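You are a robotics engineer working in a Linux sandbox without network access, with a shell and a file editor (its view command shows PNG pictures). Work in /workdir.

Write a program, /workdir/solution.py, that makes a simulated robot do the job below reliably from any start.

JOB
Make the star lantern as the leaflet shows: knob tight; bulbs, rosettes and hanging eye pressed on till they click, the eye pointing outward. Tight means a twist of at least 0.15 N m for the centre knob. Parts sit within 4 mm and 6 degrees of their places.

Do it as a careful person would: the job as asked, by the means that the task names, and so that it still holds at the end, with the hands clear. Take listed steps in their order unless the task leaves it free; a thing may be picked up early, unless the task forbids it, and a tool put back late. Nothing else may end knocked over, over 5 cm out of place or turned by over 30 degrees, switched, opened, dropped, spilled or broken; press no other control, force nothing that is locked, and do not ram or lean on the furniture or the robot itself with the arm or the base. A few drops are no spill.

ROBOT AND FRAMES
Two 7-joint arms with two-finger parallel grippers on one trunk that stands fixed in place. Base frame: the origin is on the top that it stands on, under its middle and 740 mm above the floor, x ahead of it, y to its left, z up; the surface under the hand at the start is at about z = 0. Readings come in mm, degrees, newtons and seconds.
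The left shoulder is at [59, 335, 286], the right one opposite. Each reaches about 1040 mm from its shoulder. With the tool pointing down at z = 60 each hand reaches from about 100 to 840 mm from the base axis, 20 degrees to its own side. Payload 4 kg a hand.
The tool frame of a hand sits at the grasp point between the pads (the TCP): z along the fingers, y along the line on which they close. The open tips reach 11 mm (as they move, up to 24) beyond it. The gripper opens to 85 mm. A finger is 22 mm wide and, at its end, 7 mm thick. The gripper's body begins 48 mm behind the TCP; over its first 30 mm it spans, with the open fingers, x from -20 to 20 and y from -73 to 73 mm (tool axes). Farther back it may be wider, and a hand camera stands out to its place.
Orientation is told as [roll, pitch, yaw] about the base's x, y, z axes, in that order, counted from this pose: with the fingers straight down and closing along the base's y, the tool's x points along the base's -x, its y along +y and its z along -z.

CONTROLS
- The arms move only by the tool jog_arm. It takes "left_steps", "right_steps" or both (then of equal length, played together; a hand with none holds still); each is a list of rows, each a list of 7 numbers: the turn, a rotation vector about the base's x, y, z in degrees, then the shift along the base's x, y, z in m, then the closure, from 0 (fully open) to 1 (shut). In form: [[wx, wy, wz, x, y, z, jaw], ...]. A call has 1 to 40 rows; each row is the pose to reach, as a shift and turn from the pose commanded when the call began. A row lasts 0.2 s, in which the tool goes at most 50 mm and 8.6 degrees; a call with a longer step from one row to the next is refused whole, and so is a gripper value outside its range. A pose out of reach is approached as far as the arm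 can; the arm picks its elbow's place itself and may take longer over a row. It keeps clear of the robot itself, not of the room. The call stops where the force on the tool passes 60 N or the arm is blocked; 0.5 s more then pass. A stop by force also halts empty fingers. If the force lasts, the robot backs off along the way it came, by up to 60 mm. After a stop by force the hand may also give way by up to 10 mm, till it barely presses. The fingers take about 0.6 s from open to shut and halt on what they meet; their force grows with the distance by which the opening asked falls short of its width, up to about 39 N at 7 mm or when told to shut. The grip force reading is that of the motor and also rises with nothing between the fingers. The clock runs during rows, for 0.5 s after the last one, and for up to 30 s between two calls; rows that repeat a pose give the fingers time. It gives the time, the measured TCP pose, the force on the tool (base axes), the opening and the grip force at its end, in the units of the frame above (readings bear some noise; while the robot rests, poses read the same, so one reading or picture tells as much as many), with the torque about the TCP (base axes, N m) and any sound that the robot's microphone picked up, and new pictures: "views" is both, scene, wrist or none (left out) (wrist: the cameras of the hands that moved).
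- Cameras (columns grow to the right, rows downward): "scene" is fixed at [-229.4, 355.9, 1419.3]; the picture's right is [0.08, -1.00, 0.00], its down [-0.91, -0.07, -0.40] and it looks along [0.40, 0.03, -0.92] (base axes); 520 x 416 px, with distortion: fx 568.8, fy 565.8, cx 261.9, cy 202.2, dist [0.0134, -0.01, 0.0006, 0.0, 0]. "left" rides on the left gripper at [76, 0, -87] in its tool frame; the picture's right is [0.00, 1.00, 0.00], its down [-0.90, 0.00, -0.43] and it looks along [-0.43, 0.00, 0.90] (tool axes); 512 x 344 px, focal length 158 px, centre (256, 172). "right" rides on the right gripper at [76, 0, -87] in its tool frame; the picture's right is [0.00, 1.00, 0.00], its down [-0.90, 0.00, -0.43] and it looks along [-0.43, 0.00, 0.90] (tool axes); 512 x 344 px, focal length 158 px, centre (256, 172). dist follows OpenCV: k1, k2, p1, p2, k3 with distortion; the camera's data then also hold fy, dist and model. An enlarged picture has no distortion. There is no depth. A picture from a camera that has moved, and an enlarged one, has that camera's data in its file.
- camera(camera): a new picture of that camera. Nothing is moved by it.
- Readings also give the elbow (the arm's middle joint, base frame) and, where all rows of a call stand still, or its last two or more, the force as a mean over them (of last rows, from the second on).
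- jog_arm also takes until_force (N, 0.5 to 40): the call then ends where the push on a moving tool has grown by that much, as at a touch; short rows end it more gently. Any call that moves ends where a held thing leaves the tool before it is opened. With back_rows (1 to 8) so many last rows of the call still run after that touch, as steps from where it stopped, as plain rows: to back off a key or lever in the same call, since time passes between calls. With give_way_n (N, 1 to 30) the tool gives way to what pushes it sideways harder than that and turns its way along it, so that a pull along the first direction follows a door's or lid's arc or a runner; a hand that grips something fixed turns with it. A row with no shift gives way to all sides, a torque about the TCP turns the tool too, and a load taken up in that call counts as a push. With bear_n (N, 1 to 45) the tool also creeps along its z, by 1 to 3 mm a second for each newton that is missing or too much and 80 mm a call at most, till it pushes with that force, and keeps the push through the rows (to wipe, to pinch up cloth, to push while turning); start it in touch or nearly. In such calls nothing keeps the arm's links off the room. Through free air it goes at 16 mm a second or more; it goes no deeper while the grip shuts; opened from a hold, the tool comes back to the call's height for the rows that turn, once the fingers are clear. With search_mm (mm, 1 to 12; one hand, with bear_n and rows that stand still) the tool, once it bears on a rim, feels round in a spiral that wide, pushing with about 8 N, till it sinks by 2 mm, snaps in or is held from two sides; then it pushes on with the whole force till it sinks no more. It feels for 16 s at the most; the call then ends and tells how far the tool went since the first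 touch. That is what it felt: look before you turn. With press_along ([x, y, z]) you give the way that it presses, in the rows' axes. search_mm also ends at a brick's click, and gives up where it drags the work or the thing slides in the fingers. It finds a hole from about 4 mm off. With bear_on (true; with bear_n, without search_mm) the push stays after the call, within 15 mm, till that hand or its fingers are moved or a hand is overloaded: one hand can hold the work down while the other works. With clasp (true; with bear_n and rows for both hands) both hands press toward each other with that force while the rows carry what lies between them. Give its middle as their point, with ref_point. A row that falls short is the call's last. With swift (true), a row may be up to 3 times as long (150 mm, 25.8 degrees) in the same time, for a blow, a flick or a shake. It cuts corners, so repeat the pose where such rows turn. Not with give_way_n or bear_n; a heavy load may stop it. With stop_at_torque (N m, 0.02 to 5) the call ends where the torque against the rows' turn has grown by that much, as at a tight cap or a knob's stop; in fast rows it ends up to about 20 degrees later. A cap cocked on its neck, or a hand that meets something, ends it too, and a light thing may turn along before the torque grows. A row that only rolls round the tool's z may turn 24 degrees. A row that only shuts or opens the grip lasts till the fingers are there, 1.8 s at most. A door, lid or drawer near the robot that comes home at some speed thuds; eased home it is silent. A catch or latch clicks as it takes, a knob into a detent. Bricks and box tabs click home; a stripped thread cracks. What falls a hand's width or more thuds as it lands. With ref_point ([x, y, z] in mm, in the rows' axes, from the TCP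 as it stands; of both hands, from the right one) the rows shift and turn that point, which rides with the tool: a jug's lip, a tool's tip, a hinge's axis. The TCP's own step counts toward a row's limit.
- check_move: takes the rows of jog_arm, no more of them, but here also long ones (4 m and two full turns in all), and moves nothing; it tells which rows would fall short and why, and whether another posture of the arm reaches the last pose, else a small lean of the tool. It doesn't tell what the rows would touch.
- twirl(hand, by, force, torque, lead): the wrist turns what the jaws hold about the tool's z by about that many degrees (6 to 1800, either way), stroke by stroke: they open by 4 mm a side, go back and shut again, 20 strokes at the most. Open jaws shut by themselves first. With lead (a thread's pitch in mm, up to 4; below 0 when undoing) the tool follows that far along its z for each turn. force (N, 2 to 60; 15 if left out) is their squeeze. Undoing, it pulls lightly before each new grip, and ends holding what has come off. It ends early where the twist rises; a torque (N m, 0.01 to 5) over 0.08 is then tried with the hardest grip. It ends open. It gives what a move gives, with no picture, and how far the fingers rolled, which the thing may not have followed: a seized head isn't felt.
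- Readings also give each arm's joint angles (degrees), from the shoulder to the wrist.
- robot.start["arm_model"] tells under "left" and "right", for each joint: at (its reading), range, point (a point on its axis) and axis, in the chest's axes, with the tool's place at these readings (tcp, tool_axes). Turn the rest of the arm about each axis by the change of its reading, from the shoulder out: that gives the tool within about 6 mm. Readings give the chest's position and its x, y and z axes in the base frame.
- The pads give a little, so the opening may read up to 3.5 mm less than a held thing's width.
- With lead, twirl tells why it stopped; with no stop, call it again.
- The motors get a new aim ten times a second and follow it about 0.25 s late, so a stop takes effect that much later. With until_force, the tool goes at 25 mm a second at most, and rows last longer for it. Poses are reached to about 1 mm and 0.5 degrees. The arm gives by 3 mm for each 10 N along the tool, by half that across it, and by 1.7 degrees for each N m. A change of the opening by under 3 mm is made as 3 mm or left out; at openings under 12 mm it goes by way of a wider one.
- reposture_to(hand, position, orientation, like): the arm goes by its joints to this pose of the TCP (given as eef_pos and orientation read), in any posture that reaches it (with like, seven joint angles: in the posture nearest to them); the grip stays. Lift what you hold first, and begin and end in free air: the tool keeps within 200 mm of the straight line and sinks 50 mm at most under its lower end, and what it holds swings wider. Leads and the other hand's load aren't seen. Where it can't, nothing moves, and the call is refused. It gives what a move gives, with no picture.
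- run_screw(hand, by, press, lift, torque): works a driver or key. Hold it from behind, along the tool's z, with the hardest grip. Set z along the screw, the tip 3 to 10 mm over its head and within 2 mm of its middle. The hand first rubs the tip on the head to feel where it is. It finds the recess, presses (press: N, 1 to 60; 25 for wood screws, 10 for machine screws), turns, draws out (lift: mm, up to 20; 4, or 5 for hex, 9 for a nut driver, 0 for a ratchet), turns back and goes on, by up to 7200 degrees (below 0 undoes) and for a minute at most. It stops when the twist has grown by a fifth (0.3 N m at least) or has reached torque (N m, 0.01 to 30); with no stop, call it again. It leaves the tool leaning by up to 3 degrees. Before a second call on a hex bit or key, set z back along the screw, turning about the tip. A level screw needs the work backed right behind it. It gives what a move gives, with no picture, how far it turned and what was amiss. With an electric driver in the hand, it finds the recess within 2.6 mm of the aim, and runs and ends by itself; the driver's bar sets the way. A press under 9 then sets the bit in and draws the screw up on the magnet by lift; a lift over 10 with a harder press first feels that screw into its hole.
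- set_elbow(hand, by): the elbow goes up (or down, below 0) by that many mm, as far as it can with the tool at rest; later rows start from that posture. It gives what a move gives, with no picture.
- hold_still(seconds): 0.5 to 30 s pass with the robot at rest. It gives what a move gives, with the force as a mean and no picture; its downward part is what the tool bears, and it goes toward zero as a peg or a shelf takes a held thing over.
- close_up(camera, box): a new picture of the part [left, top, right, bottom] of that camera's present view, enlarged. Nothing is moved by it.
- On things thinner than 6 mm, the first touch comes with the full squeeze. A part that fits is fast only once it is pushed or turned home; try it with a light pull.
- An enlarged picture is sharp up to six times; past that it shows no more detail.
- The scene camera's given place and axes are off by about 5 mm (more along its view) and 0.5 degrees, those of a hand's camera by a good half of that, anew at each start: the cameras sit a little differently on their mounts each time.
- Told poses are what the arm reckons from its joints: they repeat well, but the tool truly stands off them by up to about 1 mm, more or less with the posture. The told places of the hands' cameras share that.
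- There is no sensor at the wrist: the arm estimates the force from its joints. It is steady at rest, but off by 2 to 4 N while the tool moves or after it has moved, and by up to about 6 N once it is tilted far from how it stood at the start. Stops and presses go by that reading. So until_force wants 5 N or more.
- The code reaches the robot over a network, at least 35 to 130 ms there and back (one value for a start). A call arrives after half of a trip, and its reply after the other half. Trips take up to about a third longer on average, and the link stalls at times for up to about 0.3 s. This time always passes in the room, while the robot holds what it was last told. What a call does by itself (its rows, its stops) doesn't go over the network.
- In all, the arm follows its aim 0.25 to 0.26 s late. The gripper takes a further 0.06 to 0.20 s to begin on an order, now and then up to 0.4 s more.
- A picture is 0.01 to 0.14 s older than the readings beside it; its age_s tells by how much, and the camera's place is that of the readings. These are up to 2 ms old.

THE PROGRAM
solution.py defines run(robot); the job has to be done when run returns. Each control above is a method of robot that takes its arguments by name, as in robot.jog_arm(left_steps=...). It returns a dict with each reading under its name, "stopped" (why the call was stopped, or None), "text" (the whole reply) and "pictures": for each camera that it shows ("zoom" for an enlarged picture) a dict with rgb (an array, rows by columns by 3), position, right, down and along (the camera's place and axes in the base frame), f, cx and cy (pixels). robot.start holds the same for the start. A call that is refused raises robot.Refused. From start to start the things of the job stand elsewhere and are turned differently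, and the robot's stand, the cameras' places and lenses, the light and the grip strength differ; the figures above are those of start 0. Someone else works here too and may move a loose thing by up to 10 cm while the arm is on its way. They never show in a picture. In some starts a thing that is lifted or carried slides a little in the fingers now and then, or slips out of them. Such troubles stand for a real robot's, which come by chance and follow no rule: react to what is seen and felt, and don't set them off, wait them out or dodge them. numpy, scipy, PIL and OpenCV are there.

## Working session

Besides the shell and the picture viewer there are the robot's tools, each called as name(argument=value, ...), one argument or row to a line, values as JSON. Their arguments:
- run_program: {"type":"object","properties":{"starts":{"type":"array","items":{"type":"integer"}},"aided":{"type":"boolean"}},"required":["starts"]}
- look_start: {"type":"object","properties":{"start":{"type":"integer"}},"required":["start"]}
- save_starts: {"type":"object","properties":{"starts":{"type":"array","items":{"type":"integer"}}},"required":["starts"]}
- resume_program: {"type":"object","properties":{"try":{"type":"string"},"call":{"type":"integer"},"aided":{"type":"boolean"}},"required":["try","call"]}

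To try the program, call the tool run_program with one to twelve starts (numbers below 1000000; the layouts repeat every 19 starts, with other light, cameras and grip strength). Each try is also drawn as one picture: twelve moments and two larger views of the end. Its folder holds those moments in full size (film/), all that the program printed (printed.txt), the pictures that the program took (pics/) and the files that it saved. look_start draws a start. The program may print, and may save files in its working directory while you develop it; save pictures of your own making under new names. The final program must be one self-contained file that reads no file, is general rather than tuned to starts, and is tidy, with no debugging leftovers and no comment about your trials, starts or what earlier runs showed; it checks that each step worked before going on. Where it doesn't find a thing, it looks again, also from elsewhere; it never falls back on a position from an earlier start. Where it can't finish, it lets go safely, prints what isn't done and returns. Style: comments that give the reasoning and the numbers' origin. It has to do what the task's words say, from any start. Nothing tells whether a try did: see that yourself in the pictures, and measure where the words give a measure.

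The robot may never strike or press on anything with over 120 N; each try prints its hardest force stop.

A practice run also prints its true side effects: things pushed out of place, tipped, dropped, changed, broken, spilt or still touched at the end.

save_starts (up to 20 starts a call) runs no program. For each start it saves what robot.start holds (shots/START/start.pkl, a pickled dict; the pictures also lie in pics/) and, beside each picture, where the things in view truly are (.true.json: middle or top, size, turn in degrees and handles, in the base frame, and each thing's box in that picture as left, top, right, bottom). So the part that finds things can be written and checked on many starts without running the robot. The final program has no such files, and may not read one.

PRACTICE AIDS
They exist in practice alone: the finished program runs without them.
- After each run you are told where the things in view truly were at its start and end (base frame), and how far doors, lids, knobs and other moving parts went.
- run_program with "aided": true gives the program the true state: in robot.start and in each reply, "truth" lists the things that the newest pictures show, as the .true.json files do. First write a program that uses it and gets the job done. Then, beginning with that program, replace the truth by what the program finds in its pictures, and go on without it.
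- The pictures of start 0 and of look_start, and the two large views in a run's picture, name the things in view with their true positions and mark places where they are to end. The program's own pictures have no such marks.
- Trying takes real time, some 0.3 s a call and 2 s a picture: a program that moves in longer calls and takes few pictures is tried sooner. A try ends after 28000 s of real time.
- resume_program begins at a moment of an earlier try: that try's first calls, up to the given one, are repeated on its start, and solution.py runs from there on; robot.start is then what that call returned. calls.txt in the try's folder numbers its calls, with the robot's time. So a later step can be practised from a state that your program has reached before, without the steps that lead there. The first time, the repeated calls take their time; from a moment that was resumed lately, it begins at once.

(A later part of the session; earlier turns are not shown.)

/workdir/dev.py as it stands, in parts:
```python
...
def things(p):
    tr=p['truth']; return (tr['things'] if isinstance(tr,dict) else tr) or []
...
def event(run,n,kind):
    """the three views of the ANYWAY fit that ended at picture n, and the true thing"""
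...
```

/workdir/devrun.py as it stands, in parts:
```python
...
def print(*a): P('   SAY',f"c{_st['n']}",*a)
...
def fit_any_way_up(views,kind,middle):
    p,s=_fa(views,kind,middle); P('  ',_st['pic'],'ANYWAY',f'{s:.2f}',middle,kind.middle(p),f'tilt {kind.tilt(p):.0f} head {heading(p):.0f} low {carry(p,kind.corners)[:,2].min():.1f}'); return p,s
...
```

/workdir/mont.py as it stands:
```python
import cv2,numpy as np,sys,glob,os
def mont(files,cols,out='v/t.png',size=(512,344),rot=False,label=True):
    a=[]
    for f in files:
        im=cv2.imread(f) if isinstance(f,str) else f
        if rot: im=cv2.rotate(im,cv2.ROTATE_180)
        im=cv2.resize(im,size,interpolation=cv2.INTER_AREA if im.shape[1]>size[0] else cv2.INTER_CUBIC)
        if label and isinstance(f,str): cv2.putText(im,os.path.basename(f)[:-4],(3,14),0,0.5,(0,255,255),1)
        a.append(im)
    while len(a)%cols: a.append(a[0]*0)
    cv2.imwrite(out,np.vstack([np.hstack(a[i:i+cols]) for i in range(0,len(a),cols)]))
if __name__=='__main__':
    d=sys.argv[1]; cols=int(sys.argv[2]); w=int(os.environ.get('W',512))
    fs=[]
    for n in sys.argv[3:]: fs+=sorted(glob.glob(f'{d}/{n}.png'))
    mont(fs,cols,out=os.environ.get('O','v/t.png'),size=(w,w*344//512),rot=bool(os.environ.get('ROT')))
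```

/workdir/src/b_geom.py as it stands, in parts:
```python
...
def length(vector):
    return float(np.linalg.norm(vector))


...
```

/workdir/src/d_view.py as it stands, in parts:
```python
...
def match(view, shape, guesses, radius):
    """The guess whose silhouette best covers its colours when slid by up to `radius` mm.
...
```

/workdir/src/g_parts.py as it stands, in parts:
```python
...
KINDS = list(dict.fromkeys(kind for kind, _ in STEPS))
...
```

```bash
cd /workdir && cat src/j_job*
```

```text
# ---------------------------------------------------------------------------------------------
# The job
# ---------------------------------------------------------------------------------------------

# The knob sinks by 1 mm a turn, and meets the flower after six.
THREAD = 6 * 360


class Job(Workplace):
    def __init__(self, robot):
        super().__init__(robot)
        # The seat of the part in work, once that part has been let go of there.
        self.placed = None
        self.knob_turned = 0.0
        self.slid = np.zeros(3)

    def take(self, kind, plan):
        hand, pinch = plan.hand, plan.pinch
        self.travel(hand, shift(z=30) @ plan.start @ plan.grip, pinch.width + SPREAD)
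        view = self.single_out(kind, hand.look(kind.middle(plan.start), kind.size + 30))
        pose = self.measure_lying(view, kind, plan.start)
        if pose is None and kind not in self.upset:
            raise Setback("it has been moved")
        pose = plan.start if pose is None else pose
        goal = pose @ plan.grip
        hand.move(shift(z=22) @ goal, rest=1)
        down = hand.descend(goal, 5)
        if down:
            hand.open_to(0)
        # The pads give, so the opening reads up to 3.5 mm less than the part's width. To be laid
        # down again, the part needn't be held just where it was meant to be.
        least, most = (pinch.width - 4.5, pinch.width + 1.5) if plan.direct else (4, pinch.width + SPREAD - 1)
        if not (down and least < hand.width < most):
            hand.open_to(pinch.width + SPREAD)
            hand.shunned.append(goal)
            self.mislay(kind, kind.middle(pose))
            raise Setback("the fingers didn't get hold of it")
        # The fingers push it to their middle.
        held = inverse(hand.pose) @ pose
        self.load = Load(hand, kind, pinch, hand.width, shift(y=-(held @ kind.jaws(pinch))[1, 3]) @ held)
        self.check_move(hand.rise())
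        self.measure_load(kind.solid)

    def measure_load(self, shape):
        """Measures how the part sits in the fingers; if it isn't as it was, it is sought further round."""
        hand, kind, pinch = self.load.hand, self.load.kind, self.load.pinch
        view = hand.look(kind.middle(self.load.pose), kind.size + 25)
        pivot = hand.pose @ shift(z=tip_reach(pinch.width) - pinch.depth)
        for spread, reaches, enough in (((2, 1, 0.5, 0.5, 2, 3), (4, 2, 1.2, 1), 0.4),
                                        ((5, 1, 2, 0.5, 10, 3), (9, 6, 4, 2, 1.2, 1), 0.6)):
            pose, share = fit_pose(view, shape, self.load.pose, pivot, spread, reaches)
            if share > enough:
                self.load.held = inverse(hand.pose) @ pose
                return

    def let_go(self):
        hand, pinch, self.load = self.load.hand, self.load.pinch, None
        hand.open_to(pinch.width + SPREAD)
        hand.rise()

    def put_down(self, spot):
        hand, kind = self.load.hand, self.load.kind
        goal = spot @ inverse(self.load.held)
        self.travel(hand, shift(z=12) @ goal)
        hand.move(shift(z=-3) @ goal, step=2, until_force=6)
        self.loose[kind][:1] = [kind.middle(spot)]
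        self.let_go()

    def height_over(self, seat):
        return (inverse(self.frame @ seat) @ self.load.pose)[2, 3]

    def insert(self, seat):
        """Brings the load over its socket, post or peg and lowers it till it rests."""
        hand, kind = self.load.hand, self.load.kind

        def tool(height):
            return self.frame @ shift(z=height) @ seat @ inverse(self.load.held)

        for _ in range(3):
            self.travel(hand, tool(kind.mouth + 20))
            if not self.fit_frame(self.look_past_load(hand)):
                self.find_frame([hand])
                continue
            self.measure_load(kind.before(self.lantern_bodies(self.load.pose)))
            self.check_move(hand.move(tool(kind.mouth + 4), step=8, rest=1))
            hand.clicked = False
            hand.move(tool(kind.rest - 3), step=1.5, until_force=6)
            # Feeling round for the hole drags the frame along if the part is already in it.
            for _ in range(2):
                if self.height_over(seat) > kind.rest + 3 and not self.load.slipped:
                    hand.press(7, rows=2, search_mm=4)
            # A part that slips once it has found the hole falls the rest of the way by itself.
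            if self.height_over(seat) < (kind.mouth - 2 if self.load.slipped else kind.rest + 3.5):
                return
            self.check_load()
        raise Setback("it wouldn't go on")

    def press_home(self, seat):
        """Presses ever harder till it clicks, or till the part slides in the fingers."""
        hand = self.load.hand
        for force in (14, 19, 24, 29):
            if not (hand.clicked or self.load.slipped) and self.height_over(seat) > -2.5:
                hand.press(force)

    def start_thread(self):
        """The knob only perches on the post till the thread has taken, so it is turned before it is let go."""
        self.knob_turned = 0.0
        if not self.load.slipped:
            self.load.hand.press(5, rows=2)
            self.knob_turned = self.load.hand.twirl(240)

    def place(self, kind, seat):
        """Finds a part and sets it on its seat, by way of free spots if it lies awkwardly."""
        for _ in range(8):
            pose = self.find(kind)
            if kind.lies_flat(pose):
                plan = choose_plan(self.table, self.hands, kind, pose, levelled(self.frame), seat)
            else:
                plan = rescue_plan(self.table, self.hands, kind, pose)
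            seat = inverse(levelled(self.frame)) @ plan.goal if plan.direct else seat
            if self.make_room(kind, plan):
                continue
            self.take(kind, plan)
            if plan.direct:
                self.insert(seat)
                if kind.clicks:
                    self.press_home(seat)
                if kind is CENTRE_KNOB:
                    self.start_thread()
                self.let_go()
                self.placed = seat
                return
            self.put_down(plan.goal)
        raise Setback("no grip suits it")

    def come_over(self, tools, opening):
        """Brings a hand over the easiest of these tool poses on the frame. Gives the hand and that pose."""
        costs = [effort(self.table, hand, self.frame @ tools, hand_balls(opening)) + lean_of(tools) / 40
                 + 0.3 * hand.parked for hand in self.hands]
        hand, tool = self.hands[np.argmin(np.min(costs, 1))], tools[np.argmin(np.min(costs, 0))]
        self.travel(hand, self.frame @ shift(z=35) @ tool, opening)
        if not self.fit_frame(hand.look()):
            self.find_frame(self.hands)
            raise Setback("the frame has moved")
        hand.move(self.frame @ shift(z=20) @ tool, step=8, rest=1)
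        return hand, self.frame @ tool

    def grip_centre(self, width):
        """Shuts a hand on the post or the knob. Gives the hand, its pose, and whether it holds such a thing."""
        # The finger tips stay 3.5 mm over the flower, and the knob sinks between them as it turns.
        hand, tool = self.come_over(np.array([tool_at((0, 0, 33.5 + tip_reach(width)), yaw)
                                              for yaw in range(0, 360, 15)]), width + SPREAD)
        down = hand.descend(tool, 3)
        if down:
            hand.open_to(0)
        return hand, tool, down and abs(hand.width - width) < 4

    def make_room(self, kind, plan):
        """Slides the frame away from a part that lies too close to it for the fingers. True if it did."""
        tight = (self.table.intrusion(plan.start @ plan.grip, hand_balls(plan.pinch.width + SPREAD)) > 0.6
                 or any(hand.shunned for hand in self.hands))
        slide = freeing_slide(self.table, self.frame, kind, plan.start, self.slid) if tight else None
        if slide is None:
            return False
        width = CENTRE_KNOB.pinches[0].width if CENTRE_KNOB in dict(self.mounted) else POST_WIDTH
        hand, tool, holds = self.grip_centre(width)
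        if holds:
            hand.move(shift(*slide) @ tool, step=4, rest=1, until_force=15)
            self.frame = shift(*(hand.pose - tool)[:2, 3]) @ self.frame
        self.slid += slide
        hand.open_to(width + SPREAD)
        hand.rise()
        self.find_frame(self.hands)
        for hand in self.hands:
            hand.shunned.clear()
        return True

    def press_on_top(self, kind, seat):
        """Presses with the shut finger tips, for a part that hasn't clicked yet. False if it isn't there."""
        top = [0, 0, kind.corners[:, 2].max()]
        hand, tool = self.come_over(np.array([seat @ tool_at(top, yaw, lean) @ shift(z=-tip_reach(0))
                                              for lean in (0, 20, -20) for yaw in range(0, 360, 30)]), 0.01)
        hand.clicked = False
        touched = hand.move(shift(z=-5) @ tool, step=1.5, until_force=6)["stopped"]
        there = touched and hand.pose[2, 3] < tool[2, 3] + kind.rest + 3.5
        for force in (20, 28, 36, 44):
            if there and not hand.clicked:
                hand.press(force)
        hand.rise()
        if there and not hand.clicked:
            print(f"{kind.name}: pressed on with 44 N, but no click was heard")
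        return there

    def is_tight(self, hand, home, opening):
        """Turns the knob on while pressing the frame on the table; True if the twist stops the hand.

        The reading of the twist is good to 0.06 N m, hence 0.22 for the 0.15 that is asked.
        """
        hand.open_to(0)
        hand.press(10, rows=2)
        stopped = hand.move(hand.aim @ turn(z=40), swing=2, bear_n=10, stop_at_torque=0.22)["stopped"]
        self.knob_turned += abs(heading(inverse(home) @ hand.pose))
        hand.open_to(opening)
        hand.move(home, rest=1)
        return bool(stopped) and "torque" in stopped

    def screw_tight(self, kind):
        """Runs the knob down its thread and tightens it. False if it isn't on the post."""
        opening = kind.pinches[0].width + SPREAD
        hand, home, there = self.grip_centre(kind.pinches[0].width)
        tight = False
        for _ in range(24 if there else 0):
            # Twirling doesn't hold the frame down, so it ends short of the flower. It goes three
            # strokes at a time: over more the hand drifts off the knob.
            angle = min(470, THREAD - 90 - self.knob_turned)
            if angle > 30:
                self.knob_turned += hand.twirl(angle)
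                stopped = hand.reply["stopped"]
                hand.set_opening(opening)
                hand.move(home, rest=1)
                if not stopped:
                    continue
            # A twist that comes much too soon, or only once, is a snag.
            tight = all(self.is_tight(hand, home, opening) for _ in range(2)) and self.knob_turned > 0.7 * THREAD
            if tight:
                break
        hand.open_to(opening)
        hand.rise()
        if there:
            # The twist may have turned the frame.
            self.find_frame(self.hands)
            if not tight:
                raise Setback("it wouldn't get tight")
        return there

    def lies_on_seat(self, hand, kind, seat):
        """Whether a part that is only laid on lies as it should, seen by the hand that has let go of it."""
        if not self.fit_frame(hand.look()):
            self.find_frame(self.hands)
            hand = self.go_over((self.frame @ seat)[:3, 3], 150, self.hands)
            self.fit_frame(hand.look())
        due = self.frame @ seat
        view = hand.look(kind.middle(due), kind.size + 25)
        pose, share = fit_pose(view, kind.before(self.lantern_bodies(due)), due, due, (1, 1, 2, 2, 2, 3), (4, 2, 1.2, 1))
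        off = inverse(due) @ pose
        return share > 0.4 and length(off[:3, 3]) < 3.5 and length(rotation_vector(off)) < 4.5

    def mount(self, kind, seat):
        if self.placed is None:
            self.place(kind, seat)
        seat, hand = self.placed, min(self.hands, key=lambda hand: hand.parked)
        if kind is CENTRE_KNOB:
            there = self.screw_tight(kind)
        elif kind.clicks:
            there = hand.clicked or self.press_on_top(kind, seat)
        else:
            there = self.lies_on_seat(hand, kind, seat)
        self.placed = None
        if not there:
            self.mislay(kind, kind.middle(self.frame @ seat))
            raise Setback("it isn't on its seat")
        self.mounted.append((kind, seat))
        del self.loose[kind][:1]
        for hand in self.hands:
            hand.shunned.clear()
        self.restack()

    def recover(self):
        """After a setback: lays down what is still held, and notes where to look for what isn't."""
        if not self.load:
            return
        hand, kind, pinch = self.load.hand, self.load.kind, self.load.pinch
        # Fingers that have lost their load take a moment to shut.
        hand.play([hand.aim] * 3)
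        if self.load.slipped:
            self.mislay(kind, kind.middle(self.load.pose))
            self.load.width = hand.width
            hand.shunned.clear()
        if hand.width < 3:
            self.load = None
            return
        grips = inverse(self.load.held)[None]
        spots, costs = resting_places(self.table, hand, kind, pinch, grips, self.load.pose[:3, 3])
        self.put_down(spots[costs.argmin()])

    def persist(self, what, step, *arguments):
        """Tries the step until it works; False if it doesn't."""
        for _ in range(8):
            try:
                self.recover()
                step(*arguments)
                return True
            except (Setback, self.robot.Refused) as setback:
                print(f"{what}: {setback}")
        return False

    def prepare(self):
        self.first_survey()
        self.find_frame(self.hands, range(0, 360, 6))
        for hand in sorted(self.hands, key=lambda hand: hand.parked):
            self.calibrate(hand)

    def build(self):
        if self.persist("frame", self.prepare):
            for kind, seat in STEPS[len(self.mounted):]:
                if not self.persist(kind.name, self.mount, kind, seat):
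                    break
        for hand in sorted(self.hands, key=lambda hand: hand.parked):
            self.persist("hands clear", self.park, hand)
        if len(self.mounted) < len(STEPS):
            print("Not done:", ", ".join(kind.name for kind, _ in STEPS[len(self.mounted):]))


def run(robot):
    Job(robot).build()
```

```bash
cd /workdir && cat devrun.py && cat drop.py && cat dev.py && cat seg p
```

```text
# ---- dev only ----
import pickle as _pk, time as _tm
_lg=open('log.txt','w')
np.set_printoptions(precision=1,suppress=True,linewidth=200)
def P(*a): _lg.write(' '.join(map(str,a))+'\n'); _lg.flush()
_st={'n':0,'job':None,'pic':''}
def print(*a): P('   SAY',f"c{_st['n']}",*a)
class Spy:
    def __init__(s,r): s.r=r; s.start=r.start; s.Refused=r.Refused; s.last=r.start
    def __getattr__(s,name):
        f=getattr(s.r,name)
        def g(**k):
            try: out=f(**k)
            except s.Refused as e: P('   REFUSED',name,k.get('hand'),np.round(k.get('position',0)),np.round(k.get('like',0)),str(e)[:100]); raise
            _st['n']+=1
            for c,p in (out.get('pictures') or {}).items():
                nm=_st['pic']=f"p{_st['n']:04d}"; j=_st['job']
                q={a:b for a,b in p.items()}; q['rgb']=cv2.imencode('.png',p['rgb'])[1]
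                q['reply']={a:b for a,b in s.last.items() if a not in('pictures','truth','arm_model')}; q['side']=k['camera']; q['truth']=out.get('truth')
                if j and j.load and q['truth']:
                    m=j.load.kind.middle(j.load.pose); tr=q['truth']['things'] if isinstance(q['truth'],dict) else q['truth']
                    t=min(tr,key=lambda t:length(t['centre']-m),default=None)
                    if t and length(t['centre']-m)<30: _st['tr']=f" true {t['centre']-m}"
                if j:
                    h=j.hands[k['camera']=='right']; q.update(mount=h.mount,gains=h.gains,frame=j.frame,mounted=[(a.name,b) for a,b in j.mounted],load=j.load and (j.load.kind.name,j.load.held))
                _pk.dump(q,open(nm+'.pkl','wb'))
            if name=='check_move' and 'fall short' in out['text']: P('   short:',out['text'][:230])
            if 'left_eef_pos' in out:
                _st['elb']=min(_st.get('elb',999),out['left_elbow'][2],out['right_elbow'][2])
                s.last=out; sd=k.get('hand') or ('left' if 'left_steps' in k else 'right')
                opt={a:b for a,b in k.items() if not a.endswith('_steps') and a not in('press_along','hand','position','orientation','like')}
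                ex=[l for l in out['text'].split('\n') if l and not l.startswith(('time_s','left_','right_','chest ','stopped')) and 'joints allow' not in l]
                if name=='reposture_to': ex.append('REPOS')
                if name=='reposture_to' and np.abs(np.array(out[sd+'_joint angles'])-k['like']).max()>40: ex.append(f"like {np.round(k['like'])} got {np.round(out[sd+'_joint angles'])}")
                if (opt or out['stopped'] or ex) and not (opt=={'until_force':8} and not out['stopped'] and not ex):
                    j=_st['job']; h=''
                    if j and j.load and _st.get('seat') is not None:
                        j.load.hand.note(out); h=(inverse(j.frame@_st['seat'])@j.load.pose)[:3,3]
                    P(f"   c{_st['n']} t{out['time_s']:.0f}",name[:5],opt,h,'F',out[sd+'_force'],'Mz',out[sd+'_moment'][2],'w',out[sd+'_gripper_width'],out[sd+'_finger_force'],(out['stopped'] or '')[:130].replace('stopped in ','').replace('the force on the tool changed by as much as was asked; the commanded pose now lies on the row','touch').split("'s lin")[0],ex or '')
            return out
        return g
def six(a,b):
    d=inverse(a)@b; return np.r_[d[:3,3],rotation_vector(d)]
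import inspect as _in
_fp=fit_pose
def fit_pose(view,shape,guess,pivot,spread,reaches):
    p,s=_fp(view,shape,guess,pivot,spread,reaches); d=inverse(pivot)@p@inverse(guess)@pivot
    if _in.stack()[1].function=='fit': _st['share']=max(s,_st.get('share',0) if _st.get('sp')==_st['pic'] else 0); _st['sp']=_st['pic']; return p,s
    P('  ',_st['pic'],_in.stack()[1].function,f'{s:.2f}',np.r_[d[:3,3],rotation_vector(d)],_st.pop('tr','')); return p,s
_ff=Workplace.fit_frame
def _fit_frame(s,view):
    a=levelled(s.frame); ok=_ff(s,view); P('  ',_st['pic'],'fit_frame',ok,f"{_st['share']:.2f}",six(a,s.frame),_st.pop('tr','')); return ok
Workplace.fit_frame=_fit_frame
_fa=fit_any_way_up
def fit_any_way_up(views,kind,middle):
    p,s=_fa(views,kind,middle); P('  ',_st['pic'],'ANYWAY',f'{s:.2f}',middle,kind.middle(p),f'tilt {kind.tilt(p):.0f} head {heading(p):.0f} low {carry(p,kind.corners)[:,2].min():.1f}'); return p,s
_rp=rescue_plan
def rescue_plan(table,hands,kind,pose):
    p=_rp(table,hands,kind,pose); h=p.hand; b=hand_balls(p.pinch.width+SPREAD)
    f=lambda T:f'lean {lean_of(T):.0f} str {h.strain(T):.2f} intr {table.intrusion(T,b):.2f}'
    P(f'   plan {p.cost:.2f}',h.side,f'RESCUE{kind.pinches.index(p.pinch)} {p.goal[:2,3]} tilt {kind.tilt(p.goal):.0f}','|',f(p.start@p.grip),'|',f(p.goal@p.grip)); return p
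_re=Workplace.reach
def _reach(s,hand,goal,opening=None):
    t=s.robot.last['time_s']; ok=_re(s,hand,goal,opening); q=hand.postures(goal)[0]; dev=np.abs(q-hand.joints).max(1).min()
    if not ok or dev>45: P('   reach',ok,hand.side,goal[:3,3].round(),f'lean {lean_of(goal):.0f} dev {dev:.0f}',hand.joints.round())
    return ok
Workplace.reach=_reach
_wo=way_over
def way_over(table,hand,goal,joints,balls):
    w=_wo(table,hand,goal,joints,balls); i=table.intrusion(w,balls).max()
    if i>.6 or (_st['job'].load and w[:,2,3].max()>150): P(f"   way c{_st['n']} z {w[:,2,3].max():.0f} intr {i:.2f} str {hand.strain(w).max():.2f}",hand.aim[:3,3].round(),goal[:3,3].round())
    return w
_fo=fit_outlines
def fit_outlines(views,*a):
    x,s=_fo(views,*a)
    if len(views)>3: P('   calib',len(views),f'{s:.2f}',np.round(x,2).tolist())
    return x,s
_lo=locate
def locate(view,kind,point,radius):
    p,s=_lo(view,kind,point,radius)
    if _in.stack()[1].function!='sightings': P('  ',_st['pic'],'locate',point[:2],f'{s:.2f}',kind.middle(p)[:2])
    return p,s
_cp=choose_plan
def choose_plan(table,hands,kind,pose,frame,seat):
    p=_cp(table,hands,kind,pose,frame,seat); h=p.hand; b=hand_balls(p.pinch.width+SPREAD)
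    f=lambda T:f'lean {lean_of(T):.0f} str {h.strain(T):.2f} intr {table.intrusion(T,b):.2f}'
    P(f'   plan {p.cost:.2f}',h.side,'direct' if p.direct else f'RELAY{kind.pinches.index(p.pinch)} {p.goal[:2,3]}','|',f(p.start@p.grip),'|',f(p.goal@p.grip)); return p
_fs=freeing_slide
def freeing_slide(table,frame,kind,pose,slid):
    s=_fs(table,frame,kind,pose,slid)
    if s is not None: P('   slide?',s,'part',carry(inverse(frame),kind.middle(pose)))
    return s
_gc=Job.grip_centre
def _grip_centre(s,w):
    o=_gc(s,w); P('   CENTRE',w,o[0].side,o[2],o[0].width); return o
Job.grip_centre=_grip_centre
_mo=Job.mount
def _mount(s,kind,seat):
    if _st['n']>_st.get('cap',1800): raise SystemExit
    _st['seat']=None; P(f"== {len(s.mounted)} {kind.name} c{_st['n']} t{s.robot.last['time_s']:.0f} frame",s.frame[:2,3],f'{heading(s.frame):.1f}')
    _pk.dump(dict(frame=s.frame,mounted=[(KINDS.index(k),q) for k,q in s.mounted],loose=[s.loose[k] for k in KINDS],hands=[(h.mount,h.gains,h.parked,h.jaw,h.aim) for h in s.hands],table=(np.packbits(s.table.bare),np.packbits(s.table.foreign),cv2.imencode('.png',s.table.tall.astype(np.uint16))[1])),open(f"state{_st['n']}.pk",'wb'))
    return _mo(s,kind,seat)
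Job.mount=_mount
_ins=Job.insert
def _insert(s,seat): _st['seat']=seat; return _ins(s,seat)
Job.insert=_insert
_run=run
def run(robot):
    import os
    global Job
    spy=Spy(robot); J=Job
    if 'arm_model' not in robot.start:
        d,n=open('/workdir/resume.txt').read().split(); now=robot.start
        spy.start=_pk.load(open(f"/workdir/shots/{int(d.split('start')[1])%19}/start.pkl",'rb')); spy.last=now; _st['n']=int(n)
        q=_pk.load(open(f'/workdir/runs/{d}/state{n}.pk','rb')); j=J(spy); _st['job']=j
        j.frame=q['frame']; j.mounted=[(KINDS[k],p) for k,p in q['mounted']]; j.loose=dict(zip(KINDS,q['loose']))
        for h,v in zip(j.hands,q['hands']): h.note(now); h.mount,h.gains,h.parked,h.jaw,h.aim=v
        t=j.table; t.bare,t.foreign=(np.unpackbits(b)[:t.bare.size].reshape(t.bare.shape)>0 for b in q['table'][:2]); t.tall=cv2.imdecode(q['table'][2],-1).astype(float); j.restack()
        j.prepare=lambda:None
    else:
        j=J(spy); _st['job']=j
    Job=lambda r:j
    try: _run(spy)
    except SystemExit: pass
    finally: P('END',len(j.mounted),f"c{_st['n']} t{spy.last['time_s']:.0f}",'frame',j.frame[:2,3],f'{heading(j.frame):.1f}','cpu',round(_tm.process_time()),'elbow',_st.get('elb'))

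# ---- dev only: fault injection ----
import random as _rn
_st['cap']=2000
_tk0=Job.take
def _take(s,kind,plan):
    _st['drop']=None; _tk0(s,kind,plan); i=len(s.mounted)
    if 'rng' not in _st: _st['rng']=_rn.Random(int(abs(s.frame[0,3]*1e4)))
    g=_st['rng']; again=_st.get('dropped')==i
    p=0.1 if again else PD.get(kind.name,PD['point'])
    if plan.direct and g.random()<p:
        _st['drop']=(carry(plan.goal,[0,0,kind.mouth+20]),g.uniform(3,30) if g.random()<.4 else g.uniform(30,200))
PD=dict(point=.25,bulb=.35,flower=.7,knob=.8,rosette=.3,eye=.7)
Job.take=_take
_pl0=Hand.play
def _play(h,poses,**o):
    j=_st['job']; d=_st.get('drop')
    if d and j.load and j.load.hand is h and not o:
        for i,p in enumerate(poses):
            if length((p@j.load.held)[:3,3]-d[0])<d[1]:
                _st['drop']=None; _st['dropped']=len(j.mounted)
                if i: _pl0(h,poses[:i])
                h.set_opening(h.width+9); _pl0(h,[p,p]); P('   DROP',j.load.kind.name,carry(inverse(j.frame),j.load.kind.middle(j.load.pose)))
                h.jaw=1.0; r=_pl0(h,[h.aim]*3); h.resync(); return dict(r,stopped='left the tool')
    return _pl0(h,poses,**o)
Hand.play=_play
class _Over(Exception): pass
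_fd0=Job.find
def _find(s,kind):
    if _st['n']-_st['n0']>330: raise _Over
    return _fd0(s,kind)
Job.find=_find
_ps0=Job.persist
def _persist(s,what,step,*a):
    _st['n0']=_st['n']
    try: ok=_ps0(s,what,step,*a)
    except _Over: ok=False
    if len(a)==2:
        if _st.get('dropped')==len(s.mounted)-ok or not ok: P('   RESULT',what,'ok' if ok else 'GAVEUP',_st['n']-_st['n0'])
        if not ok:
            s.mounted.append(a); s.placed=None; s.restack()
            for h in s.hands: h.shunned.clear()
        return True
    return ok
Job.persist=_persist
import glob,pickle,os,sys,json,types,time
from mont import mont
for f in sorted(glob.glob('/workdir/src/[a-y]*.py')): exec(compile(open(f).read(),f,'exec'))
np.set_printoptions(precision=2,suppress=True,linewidth=160)
def ld(d,n): return pickle.load(open(glob.glob(f'/workdir/runs/{d}/{n}.pkl' if os.path.isdir(f'/workdir/runs/{d}') else f'/workdir/runs/{d}*/{n}.pkl')[0],'rb'))
def draw(view,shape,pose,k=1,im=None):
    if im is None: im=cv2.resize(np.clip(view.rgb[:,:,::-1],0,255).astype(np.uint8),None,fx=k,fy=k,interpolation=cv2.INTER_CUBIC)
    ic=inverse(view.eye)@pose
    p,n,c=outline(view,shape,ic,3.0)
    if len(p)==0: return im
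    px=view.to_pixels(carry(ic,p)); o=find_edges(view,px,n,c,3)
    for q,oo in zip(px,o):
        col=(0,0,255) if not np.isfinite(oo) else (0,255,0) if abs(oo)<1.2 else (0,255,255)
        cv2.circle(im,tuple(np.round(((q+.5)*k-.5)*8).astype(int)),int(5*k),col,-1,shift=3)
    return im
def fit_dims(views,make,d0,placing,nx,reaches=(3,2,1,1,.7),ds=3.0,xs=None):
    """joint fit of dims and poses; samples are re-expressed on the vertices by nearest segment"""
    from scipy.optimize import least_squares
    d=np.array(d0,float); x=np.zeros(nx); xs=np.full(nx,10.) if xs is None else np.array(xs,float)
    for reach in reaches:
        M=[]
        sh=make(d); shs=[make(d+e*0.01) for e in np.eye(len(d))]
        V=np.vstack([c for _,c in sh]); dV=np.stack([(np.vstack([c for _,c in s])-V)/0.01 for s in shs],-1)
        for v,ic in zip(views,placing(x)):
            p,n,c=outline(v,sh,ic,3.0)
            if not len(p): M.append(None); continue
            # find supporting vertex pairs
            A=[];B=[];o=0
            for _,cn in sh:
                r=cv2.convexHull(v.to_pixels(carry(ic,cn)).astype(np.float32),returnPoints=False)[:,0]; A+=list(r+o); B+=list(np.roll(r,-1)+o); o+=len(cn)
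            A=np.array(A);B=np.array(B); E=V[B]-V[A]
            t=np.clip(((p[:,None]-V[A])*E).sum(-1)/np.maximum((E*E).sum(-1),1e-9),0,1); k=np.linalg.norm(V[A]+t[...,None]*E-p[:,None],axis=-1).argmin(1); t=t[np.arange(len(p)),k]
            dp=dV[A[k]]*(1-t)[:,None,None]+dV[B[k]]*t[:,None,None]
            s=carry(ic,p); px=v.to_pixels(s); off=find_edges(v,px,n,c,int(np.clip(reach*v.f/np.median(s[:,2]),3,60))); ok=np.isfinite(off)
            M.append((p[ok],dp[ok],n[ok],((px*n).sum(1)+off)[ok]))
        def res(y):
            return np.concatenate([(v.to_pixels(carry(ic,m[0]+m[1]@(y[nx:]-d)))*m[2]).sum(1)-m[3] for v,ic,m in zip(views,placing(y[:nx]),M) if m]+[(y[nx:]-d0)/ds,y[:nx]/xs])
        y=np.r_[x,d]
        for it in range(4):
            e=res(y); w=1/np.sqrt(1+(e/max(1,reach*1.5))**2)/3; w[-len(y):]=1
            r=least_squares(lambda y:res(y)*w,y,max_nfev=3); y=r.x
        x=y[:nx]; d=y[nx:]; r.fun=res(y)
    print('n',len(r.fun),'median px',np.median(np.abs(r.fun)))
    return x,d
def pose_of(r,side):
    p=shift(*r[side+'_eef_pos']); p[:3,:3]=Rotation.from_euler('xyz',r[side+'_orientation'],degrees=True).as_matrix()@DOWN[:3,:3]; return p
def view_of(d,n,side,mount=np.eye(4),gains=(1,1,1)):
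    p=ld(d,n); T=pose_of(p['reply'],side)
    return View(p,mount,gains,[carry(T,b) for b in finger_bodies(p['reply'][side+'_gripper_width'])]),T
def shade(v,im=None):
    if im is None: im=np.clip(v.rgb[:,:,::-1]*1.3,0,255).astype(np.uint8).copy()
    cv2.drawContours(im,cv2.findContours(cv2.resize(v.blind,im.shape[1::-1]),cv2.RETR_LIST,cv2.CHAIN_APPROX_NONE)[0],-1,(255,0,255),1); return im
ML=nudge([-3.29,-1.72,0.08,0.09,0.16,-0.07]); MR=nudge([-1.18,-0.3,2.08,0.02,0.14,0.08])
def classes(v):
    im=np.zeros((*v.size,3),np.uint8)
    for n,c in dict(solid=(128,0,128),table=(90,60,30),white=(255,255,255),wood=(60,110,160),gold=(0,170,200),yellow=(0,255,255),green=(0,200,0),red=(0,0,255),pink=(200,120,255),blue=(255,80,0)).items(): im[v.masks[n]]=c
    im[v.blind>0]//=3
    return im

def start_of(n): return pickle.load(open(f'/workdir/shots/{n%19}/start.pkl','rb'))
def truth_of(n):
    out={}
    for f in glob.glob(f'/workdir/shots/{n%19}/pics/*.true.json'):
        for t in json.load(open(f))['things']: out[(t['name'],tuple(t['centre']))]=t
    return list(out.values())
def survey_of(run,n):
    s=start_of(n); vs=[]
    for f in sorted(glob.glob(f'/workdir/runs/{run}_start{n}/[lr][0-9].pkl')):
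        nm=os.path.basename(f)[:-4]; side='left' if nm[0]=='l' else 'right'
        vs.append(view_of(f'{run}_start{n}',nm,side,np.eye(4),Hand(types.SimpleNamespace(start=s),side).gains)[0])
    return vs

def pv(run,n,hide_load=False):
    """view + record of a picture saved by the dev build"""
    p=pickle.load(open(f'/workdir/runs/{run}/p{int(n):04d}.pkl','rb')); p['rgb']=cv2.imdecode(p['rgb'],-1)
    T=pose_of(p['reply'],p['side']); p['T']=T
    hid=[carry(T,b) for b in finger_bodies(p['reply'][p['side']+'_gripper_width'])]
    KN={k.name:k for k in KINDS}
    p['mounted']=[(KN[a],b) for a,b in p.get('mounted',[])]
    if p.get('load'):
        p['load']=(KN[p['load'][0]],p['load'][1])
        if hide_load: hid+=bodies_of(moved(T@p['load'][1],p['load'][0].shape))
    return View(p,p.get('mount',np.eye(4)),p.get('gains',np.ones(3)),hid),p
def raw(v): return np.clip(v.rgb[:,:,::-1],0,255).astype(np.uint8).copy()
def show(run,ns,cols=3,cls=False,size=(512,344)):
    ims=[]
    for n in ns:
        v,p=pv(run,n); im=raw(v); cv2.putText(im,str(n),(3,14),0,.5,(0,255,255),1); ims.append(im)
        if cls: ims.append(classes(v))
    mont(ims,cols,size=size)
def lantern(p):
    parts=[carry(seat,b) for k,seat in p['mounted'] for b in bodies_of(k.shape)]
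    return [("red", TAB), *dyed("solid", WHEEL + STUDS + parts)]
def wire(v,im,bodies,col=(0,255,255),k=1):
    for b in bodies:
        if carry(v.inward,b)[:,2].min()<15: continue
        h=cv2.convexHull(np.round(((v.project(b)+.5)*k-.5)*8).astype(np.int32)); cv2.polylines(im,[h],True,col,1,cv2.LINE_AA,3)
    return im
def pics(run,a=0,b=9999): return [n for n in sorted(int(os.path.basename(f)[1:5]) for f in glob.glob(f'/workdir/runs/{run}/p*.pkl')) if a<=n<=b]
def things(p):
    tr=p['truth']; return (tr['things'] if isinstance(tr,dict) else tr) or []
def job_of(p):
    j=Job.__new__(Job); j.frame=p['frame']; j.mounted=p['mounted']; return j
def event(run,n,kind):
    """the three views of the ANYWAY fit that ended at picture n, and the true thing"""
    import re
    line=[l for l in open(f'/workdir/runs/{run}/log.txt') if f'p{n:04d} ANYWAY' in l][0]
    mid=np.array(re.findall(r'\[([^]]*)\]',line)[0].split(),float)
    ns=pics(run,n-40,n); c=[]
    for m in ns[:-2]:
        v,p=pv(run,m)
        if v.f>170: c.append((length(v.project(mid)-[256,172]),m))
    near=[m for d,m in c if d<130]; first=near[-1] if near else min(c)[1]
    vs=[]
    for m in (first,*ns[-2:]):
        v,p=pv(run,m); vs.append(job_of(p).single_out(kind,v))
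    word=kind.name.split()[-1]
    t=min([t for t in things(p) if word in t['name']],key=lambda t:length(t['centre']-mid),default=None)
    return vs,mid,t,p
#!/bin/bash
# seg RUN STEP [pattern] : the log of one step
awk -v s="$2" '/^== /{on=($2==s)} on' runs/$1/log.txt | grep -v "REPOS" | grep -E "${3:-.}" | sed 's/  */ /g' | cut -c1-${W:-170}
#!/bin/bash
# run a python snippet from stdin with dev imported
cd /workdir; (echo "from dev import *"; cat) > /workdir/_snip.py; python3 /workdir/_snip.py "$@"
```

```bash
cd /workdir && cat mock.py
```

```text
# offline flat-colour simulator: python3 mock.py LAYOUT first_step [step:pose ...]
import sys,os,glob,types,pickle,json
os.makedirs('/workdir/mk',exist_ok=True); os.chdir('/workdir/mk'); [os.remove(f) for f in glob.glob('*')]
exec(open('/workdir/solution.py').read())
n=int(sys.argv[1]); s=pickle.load(open(f'/workdir/shots/{n}/start.pkl','rb'))
COL=dict(red=(200,50,50),yellow=(230,200,40),green=(50,160,70),white=(220,220,215),pink=(230,120,160),gold=(200,160,50),blue=(60,90,200),wood=(190,150,100))
import random; random.seed(n)
FR=flat_pose(*({0:(395,355),3:(395,462),2:(345,-85),8:(394,260)}.get(n,(394,-41))),2)
def scatter():
    out=[]
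    for k,_ in STEPS:
        while True:
            x,y=random.uniform(150,600),FR[1,3]+(random.uniform(250,750) if k.gilt else -random.uniform(200,600))
            if all(length(np.array([x,y])-o.middle(p)[:2])>(k.size+o.size)/2+5 for o,p in out) and min(length(np.array([x-59,y-c])) for c in(335,-335))>230: break
        out.append([k,flat_pose(x,y,random.uniform(0,360))@k.lying])
    return out
def settle(k,p,z=0): return shift(z=z-carry(p,k.corners)[:,2].min())@p
class Fake:
    Refused=type('Refused',(Exception,),{})
    def __init__(f):
        f.start=s; f.r={k:v for k,v in s.items() if k not in('pictures','arm_model')}; f.r['stopped']=None; f.H={k:Hand(f,k) for k in('left','right')}
        f.parts=scatter(); f.held=None; f.turned=0; f.drops={int(a.split(':')[0]):a.split(':')[1] for a in sys.argv[3:]}
    def put(f,side,T,w=None,stopped=None,text=''):
        f.r=dict(f.r,stopped=stopped,text=text); h=f.H[side]; f.r['time_s']+=1
        f.r[side+'_eef_pos']=T[:3,3]; f.r[side+'_orientation']=Rotation.from_matrix(T[:3,:3]@DOWN[:3,:3]).as_euler('xyz',degrees=True)
        q,st=h.postures(T); f.r[side+'_joint angles']=q[st.argmin()]
        if w is not None: f.r[side+'_gripper_width']=w
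        h.note(f.r)
        if f.held and f.held[0]==side: f.held[1][1]=T@f.held[2]
        return f.r
    def check_move(f,**k): return {'text':'fall short' if random.random()<.05 else 'ok'}
    def reposture_to(f,hand,position,orientation,like):
        p=shift(*position); p[:3,:3]=Rotation.from_euler('xyz',orientation,degrees=True).as_matrix()@DOWN[:3,:3]; return f.put(hand,p)
    def twirl(f,hand,by,**k):
        f.turned+=by; return dict(f.put(hand,f.H[hand].pose@turn(z=100),36,'twist' if f.turned>2200 else None),**{'fingers rolled':by})
    def jog_arm(f,**k):
        side='left' if 'left_steps' in k else 'right'; rows=k[side+'_steps']; h=f.H[side]; T=h.pose; j=_st['job']; last=T; assert len(rows)<=40
        for r in rows:
            N=turn(*r[:3])@T; N[:3,3]=T[:3,3]+np.array(r[3:6])*1000
            assert length(N[:3,3]-last[:3,3])<50 and length(rotation_vector(N@inverse(last)))<8.6; last=N
        w=85*(1-r[6]); stop=None; text=''
        if k.get('until_force')==15:
            D=shift(*(N-T)[:2,3]); P('   MOCK slide',D[:2,3]); FR[:]=D@FR; w=h.width
            for p in f.parts:
                if p[1][2,3]>5 and apart(p[1],FR)<200 and p[0].tilt(p[1])<3+90*(not p[0].upright) and carry(p[1],p[0].corners)[:,2].min()>5: p[1]=D@p[1]
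            return f.put(side,N,w)
        if f.held and w>1:
            p=f.held[1]; f.held=None
            if apart(p[1],FR)>200: P('   MOCK released tilt',round(p[0].tilt(p[1])),'low',carry(p[1],p[0].corners)[:,2].min().round(1)); p[1]=flat_pose(*p[0].middle(p[1])[:2],heading(p[1],0 if p[0].upright else 2))@p[0].lying if p[0].tilt(p[1])<65 or not p[0].upright else settle(p[0],flat_pose(*p[1][:2,3],heading(p[1],1)-90)@turn(y=90))
        elif f.held:
            w=h.width; p=f.held[1]; d=f.drops.get(len(j.mounted))
            if d and len(rows)>6 and not k.get('until_force'):
                del f.drops[len(j.mounted)]; f.held=None; x,y,z,tilt,roll=map(float,d.split(',')); w=0; stop='the held thing left the tool'
                p[1]=settle(p[0],FR@flat_pose(x,y,50)@turn(y=tilt)@turn(z=roll),z); P('   MOCK dropped',p[0].middle(p[1]),'tilt',p[0].tilt(p[1]),'head',round(heading(p[1]))); N=at_height(shift(*p[1][:3,3]-N[:3,3])@N,100)
            elif k.get('until_force') and _st.get('seat') is not None and apart(p[1],FR)<200:
                off=inverse(FR@_st['seat'])@N@f.held[2]; N=shift(z=p[0].rest-off[2,3])@N; stop='touch'; P('   MOCK inserted',off[:2,3],rotation_vector(off))
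            if k.get('bear_n',0)>15 and len(j.mounted)%2: text='heard: snap'
        elif w<1 and h.width>1 and len(rows)==1:
            tip=carry(N,[0,0,15]); p=min(f.parts,key=lambda p:length(p[0].middle(p[1])-tip)); y=[carry(inverse(N)@p[1],b) for b in bodies_of(p[0].shape)]
            w=_st['pw']
            if _st.get('centre'): w=_st['centre']; f.slide=N
            elif j.placed is None: f.held=(side,p,inverse(N)@p[1]); P('   MOCK took',p[0].name,carry(inverse(N),p[0].middle(p[1])))
        elif w<1 and h.width>1 and 'bear_n' in k: w=h.width
        elif k.get('until_force')==6: N=shift(z=6)@N; stop='touch'
        if k.get('bear_n',0)==28: text='heard: snap'
        if k.get('stop_at_torque'): stop='the torque grew'
        return f.put(side,N,w,stop,text)
    def shot(f,side,box=None):
        h=f.H[side]; E=h.pose@h.camera; L=h.lens; z=1 if box is None else 512/(box[2]-box[0]); o=(0,0) if box is None else box[:2]
        p=dict(rgb=np.zeros((344,512,3),np.uint8),position=E[:3,3],right=E[:3,0],down=E[:3,1],along=E[:3,2],f=L['f']*z,cx=(L['cx']-o[0])*z,cy=(L['cy']-o[1])*z)
        v=View(p,np.eye(4),np.ones(3)); im=np.full((344,512,3),60,np.uint8); v.paint(im,block(-90,800,-950,950,-1,0),tuple(TABLE_TINT*120))
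        for c,b in moved(FR,FRAME): v.paint(im,b,COL[c])
        for k,T in sorted(f.parts,key=lambda q:q[0].middle(q[1])[2]):
            for c,b in sorted(moved(T,k.shape),key=lambda q:-length(q[1].mean(0)-E[:3,3])): v.paint(im,b,COL[c])
        for b in h.fingers(): v.paint(im,b,(30,30,30))
        p['rgb']=np.clip(im/h.gains,0,255).astype(np.uint8); return p
    def camera(f,camera): return {'pictures':{camera:f.shot(camera)}}
    def close_up(f,camera,box): return {'pictures':{'zoom':f.shot(camera,box)}}
f=Fake(); _tk=Job.take
def take(s,kind,plan): _st['pw']=plan.pinch.width; return _tk(s,kind,plan)
Job.take=take
_g0=Job.grip_centre
def gc(s,w):
    _st['centre']=w; o=_g0(s,w); _st['centre']=0; return o
Job.grip_centre=gc
_pr=Job.prepare
def prepare(j):
    _pr(j)
    for i in range(int(sys.argv[2])):
        k,seat=STEPS[i]; f.parts[i][1]=FR@seat; j.mounted.append((k,seat)); j.loose[k]=[a.middle(T) for a,T in f.parts[i+1:] if a is k]
    j.restack()
Job.prepare=prepare
run(f)
```

```bash
cd /workdir && cat > evs.py <<'E'
from dev import *
import re
KN={k.name:k for k in KINDS}
out=[]
for s in range(100,112):
    run=f'021_start{s}'; kind=None
    for l in open(f'runs/{run}/log.txt'):
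        m=re.match(r'== (\d+) (.*?) c\d+',l)
        if m: kind=m.group(2); step=int(m.group(1))
        m=re.search(r'p(\d+) ANYWAY (\S+) .*tilt (\d+)',l)
        if m: out.append((run,int(m.group(1)),kind,step,float(m.group(2)),int(m.group(3))))
print(len(out))
import collections
print(collections.Counter(o[2] for o in out))
pickle.dump(out,open('evs.pk','wb'))
E
python3 evs.py; ./p <<'E'
ev=pickle.load(open('evs.pk','rb'))
r,n,k,*_=ev[3]
KN={k.name:k for k in KINDS}
t0=time.time(); vs,mid,t,p=event(r,n,KN[k]); print(time.time()-t0, t); t0=time.time(); print(fit_any_way_up(vs,KN[k],mid)[1],time.time()-t0)
print({t['name'] for t in things(p)})
E
```

```text
352
Counter({'bulb': 127, 'rosette': 59, 'green point': 45, 'knob': 43, 'eye': 31, 'flower': 25, 'red point': 14, 'yellow point': 8})
0.490586519241333 {'name': 'green star point', 'centre': [500.0, 280.0, 11.0], 'size': [134.0, 69.0, 21.0], 'yaw': 180.0, 'tilt': 0, 'foot_top_z': [0.0, 21.0]}
0.9146341463414634 2.3400275707244873
{'green star point', 'centre flower', 'fairy bulb', 'yellow star point', 'white rosette', 'red star point'}
```

```bash
cd /workdir && cat > evs2.py <<'E'
from dev import *
import re
KN={k.name:k for k in KINDS}
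ev=pickle.load(open('evs.pk','rb')); out=[]; seen={}
for r,n,k,step,sh,tilt in ev:
    line=[l for l in open(f'/workdir/runs/{r}/log.txt') if f'p{n:04d} ANYWAY' in l][0]
    mid,got=[np.array(x.split(),float) for x in re.findall(r'\[([^]]*)\]',line)[:2]]
    p=pickle.load(open(f'/workdir/runs/{r}/p{n:04d}.pkl','rb'))
    word=k.split()[-1]
    t=min([t for t in things(p) if word in t['name'] and (word!='point' or k.split()[0] in t['name'])],key=lambda t:length(t['centre']-mid),default=None)
    if t and length(t['centre']-mid)>45: t=None
    c=np.array(t['centre']) if t else got
    key=[q for q in seen.setdefault((r,k),[]) if length(q-c)<(2 if t else 8)]
    seen[(r,k)].append(c)
    if len(key)>=2: continue
    out.append(dict(run=r,n=n,kind=k,step=step,share=sh,tilt=tilt,mid=mid,got=got,t=t,r=length(c[:2]-p['frame'][:2,3])))
pickle.dump(out,open('evs2.pk','wb'))
import collections
for k in KN:
    e=[o for o in out if o['kind']==k]
    for on in (0,1):
        f=[o for o in e if (o['r']<185)==on]; g=[o for o in f if o['t']]
        ok=[o for o in g if length(o['got']-o['t']['centre'])<4.5 and o['share']>.5]
        print(k,'lantern' if on else 'table',len(f),'truth',len(g),'ok',len(ok),'wrong acc',sum(o['share']>.5 for o in g)-len(ok))
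E
python3 evs2.py
```

```text
yellow point table 3 truth 3 ok 3 wrong acc 0
yellow point lantern 4 truth 4 ok 4 wrong acc 0
red point table 9 truth 9 ok 9 wrong acc 0
red point lantern 5 truth 5 ok 5 wrong acc 0
green point table 10 truth 10 ok 10 wrong acc 0
green point lantern 17 truth 17 ok 7 wrong acc 1
bulb table 94 truth 86 ok 86 wrong acc 0
bulb lantern 29 truth 29 ok 22 wrong acc 3
flower table 13 truth 13 ok 13 wrong acc 0
flower lantern 12 truth 12 ok 11 wrong acc 0
knob table 19 truth 5 ok 5 wrong acc 0
knob lantern 18 truth 4 ok 1 wrong acc 0
rosette table 54 truth 53 ok 30 wrong acc 22
rosette lantern 5 truth 5 ok 3 wrong acc 2
eye table 8 truth 0 ok 0 wrong acc 0
eye lantern 11 truth 1 ok 0 wrong acc 0
```

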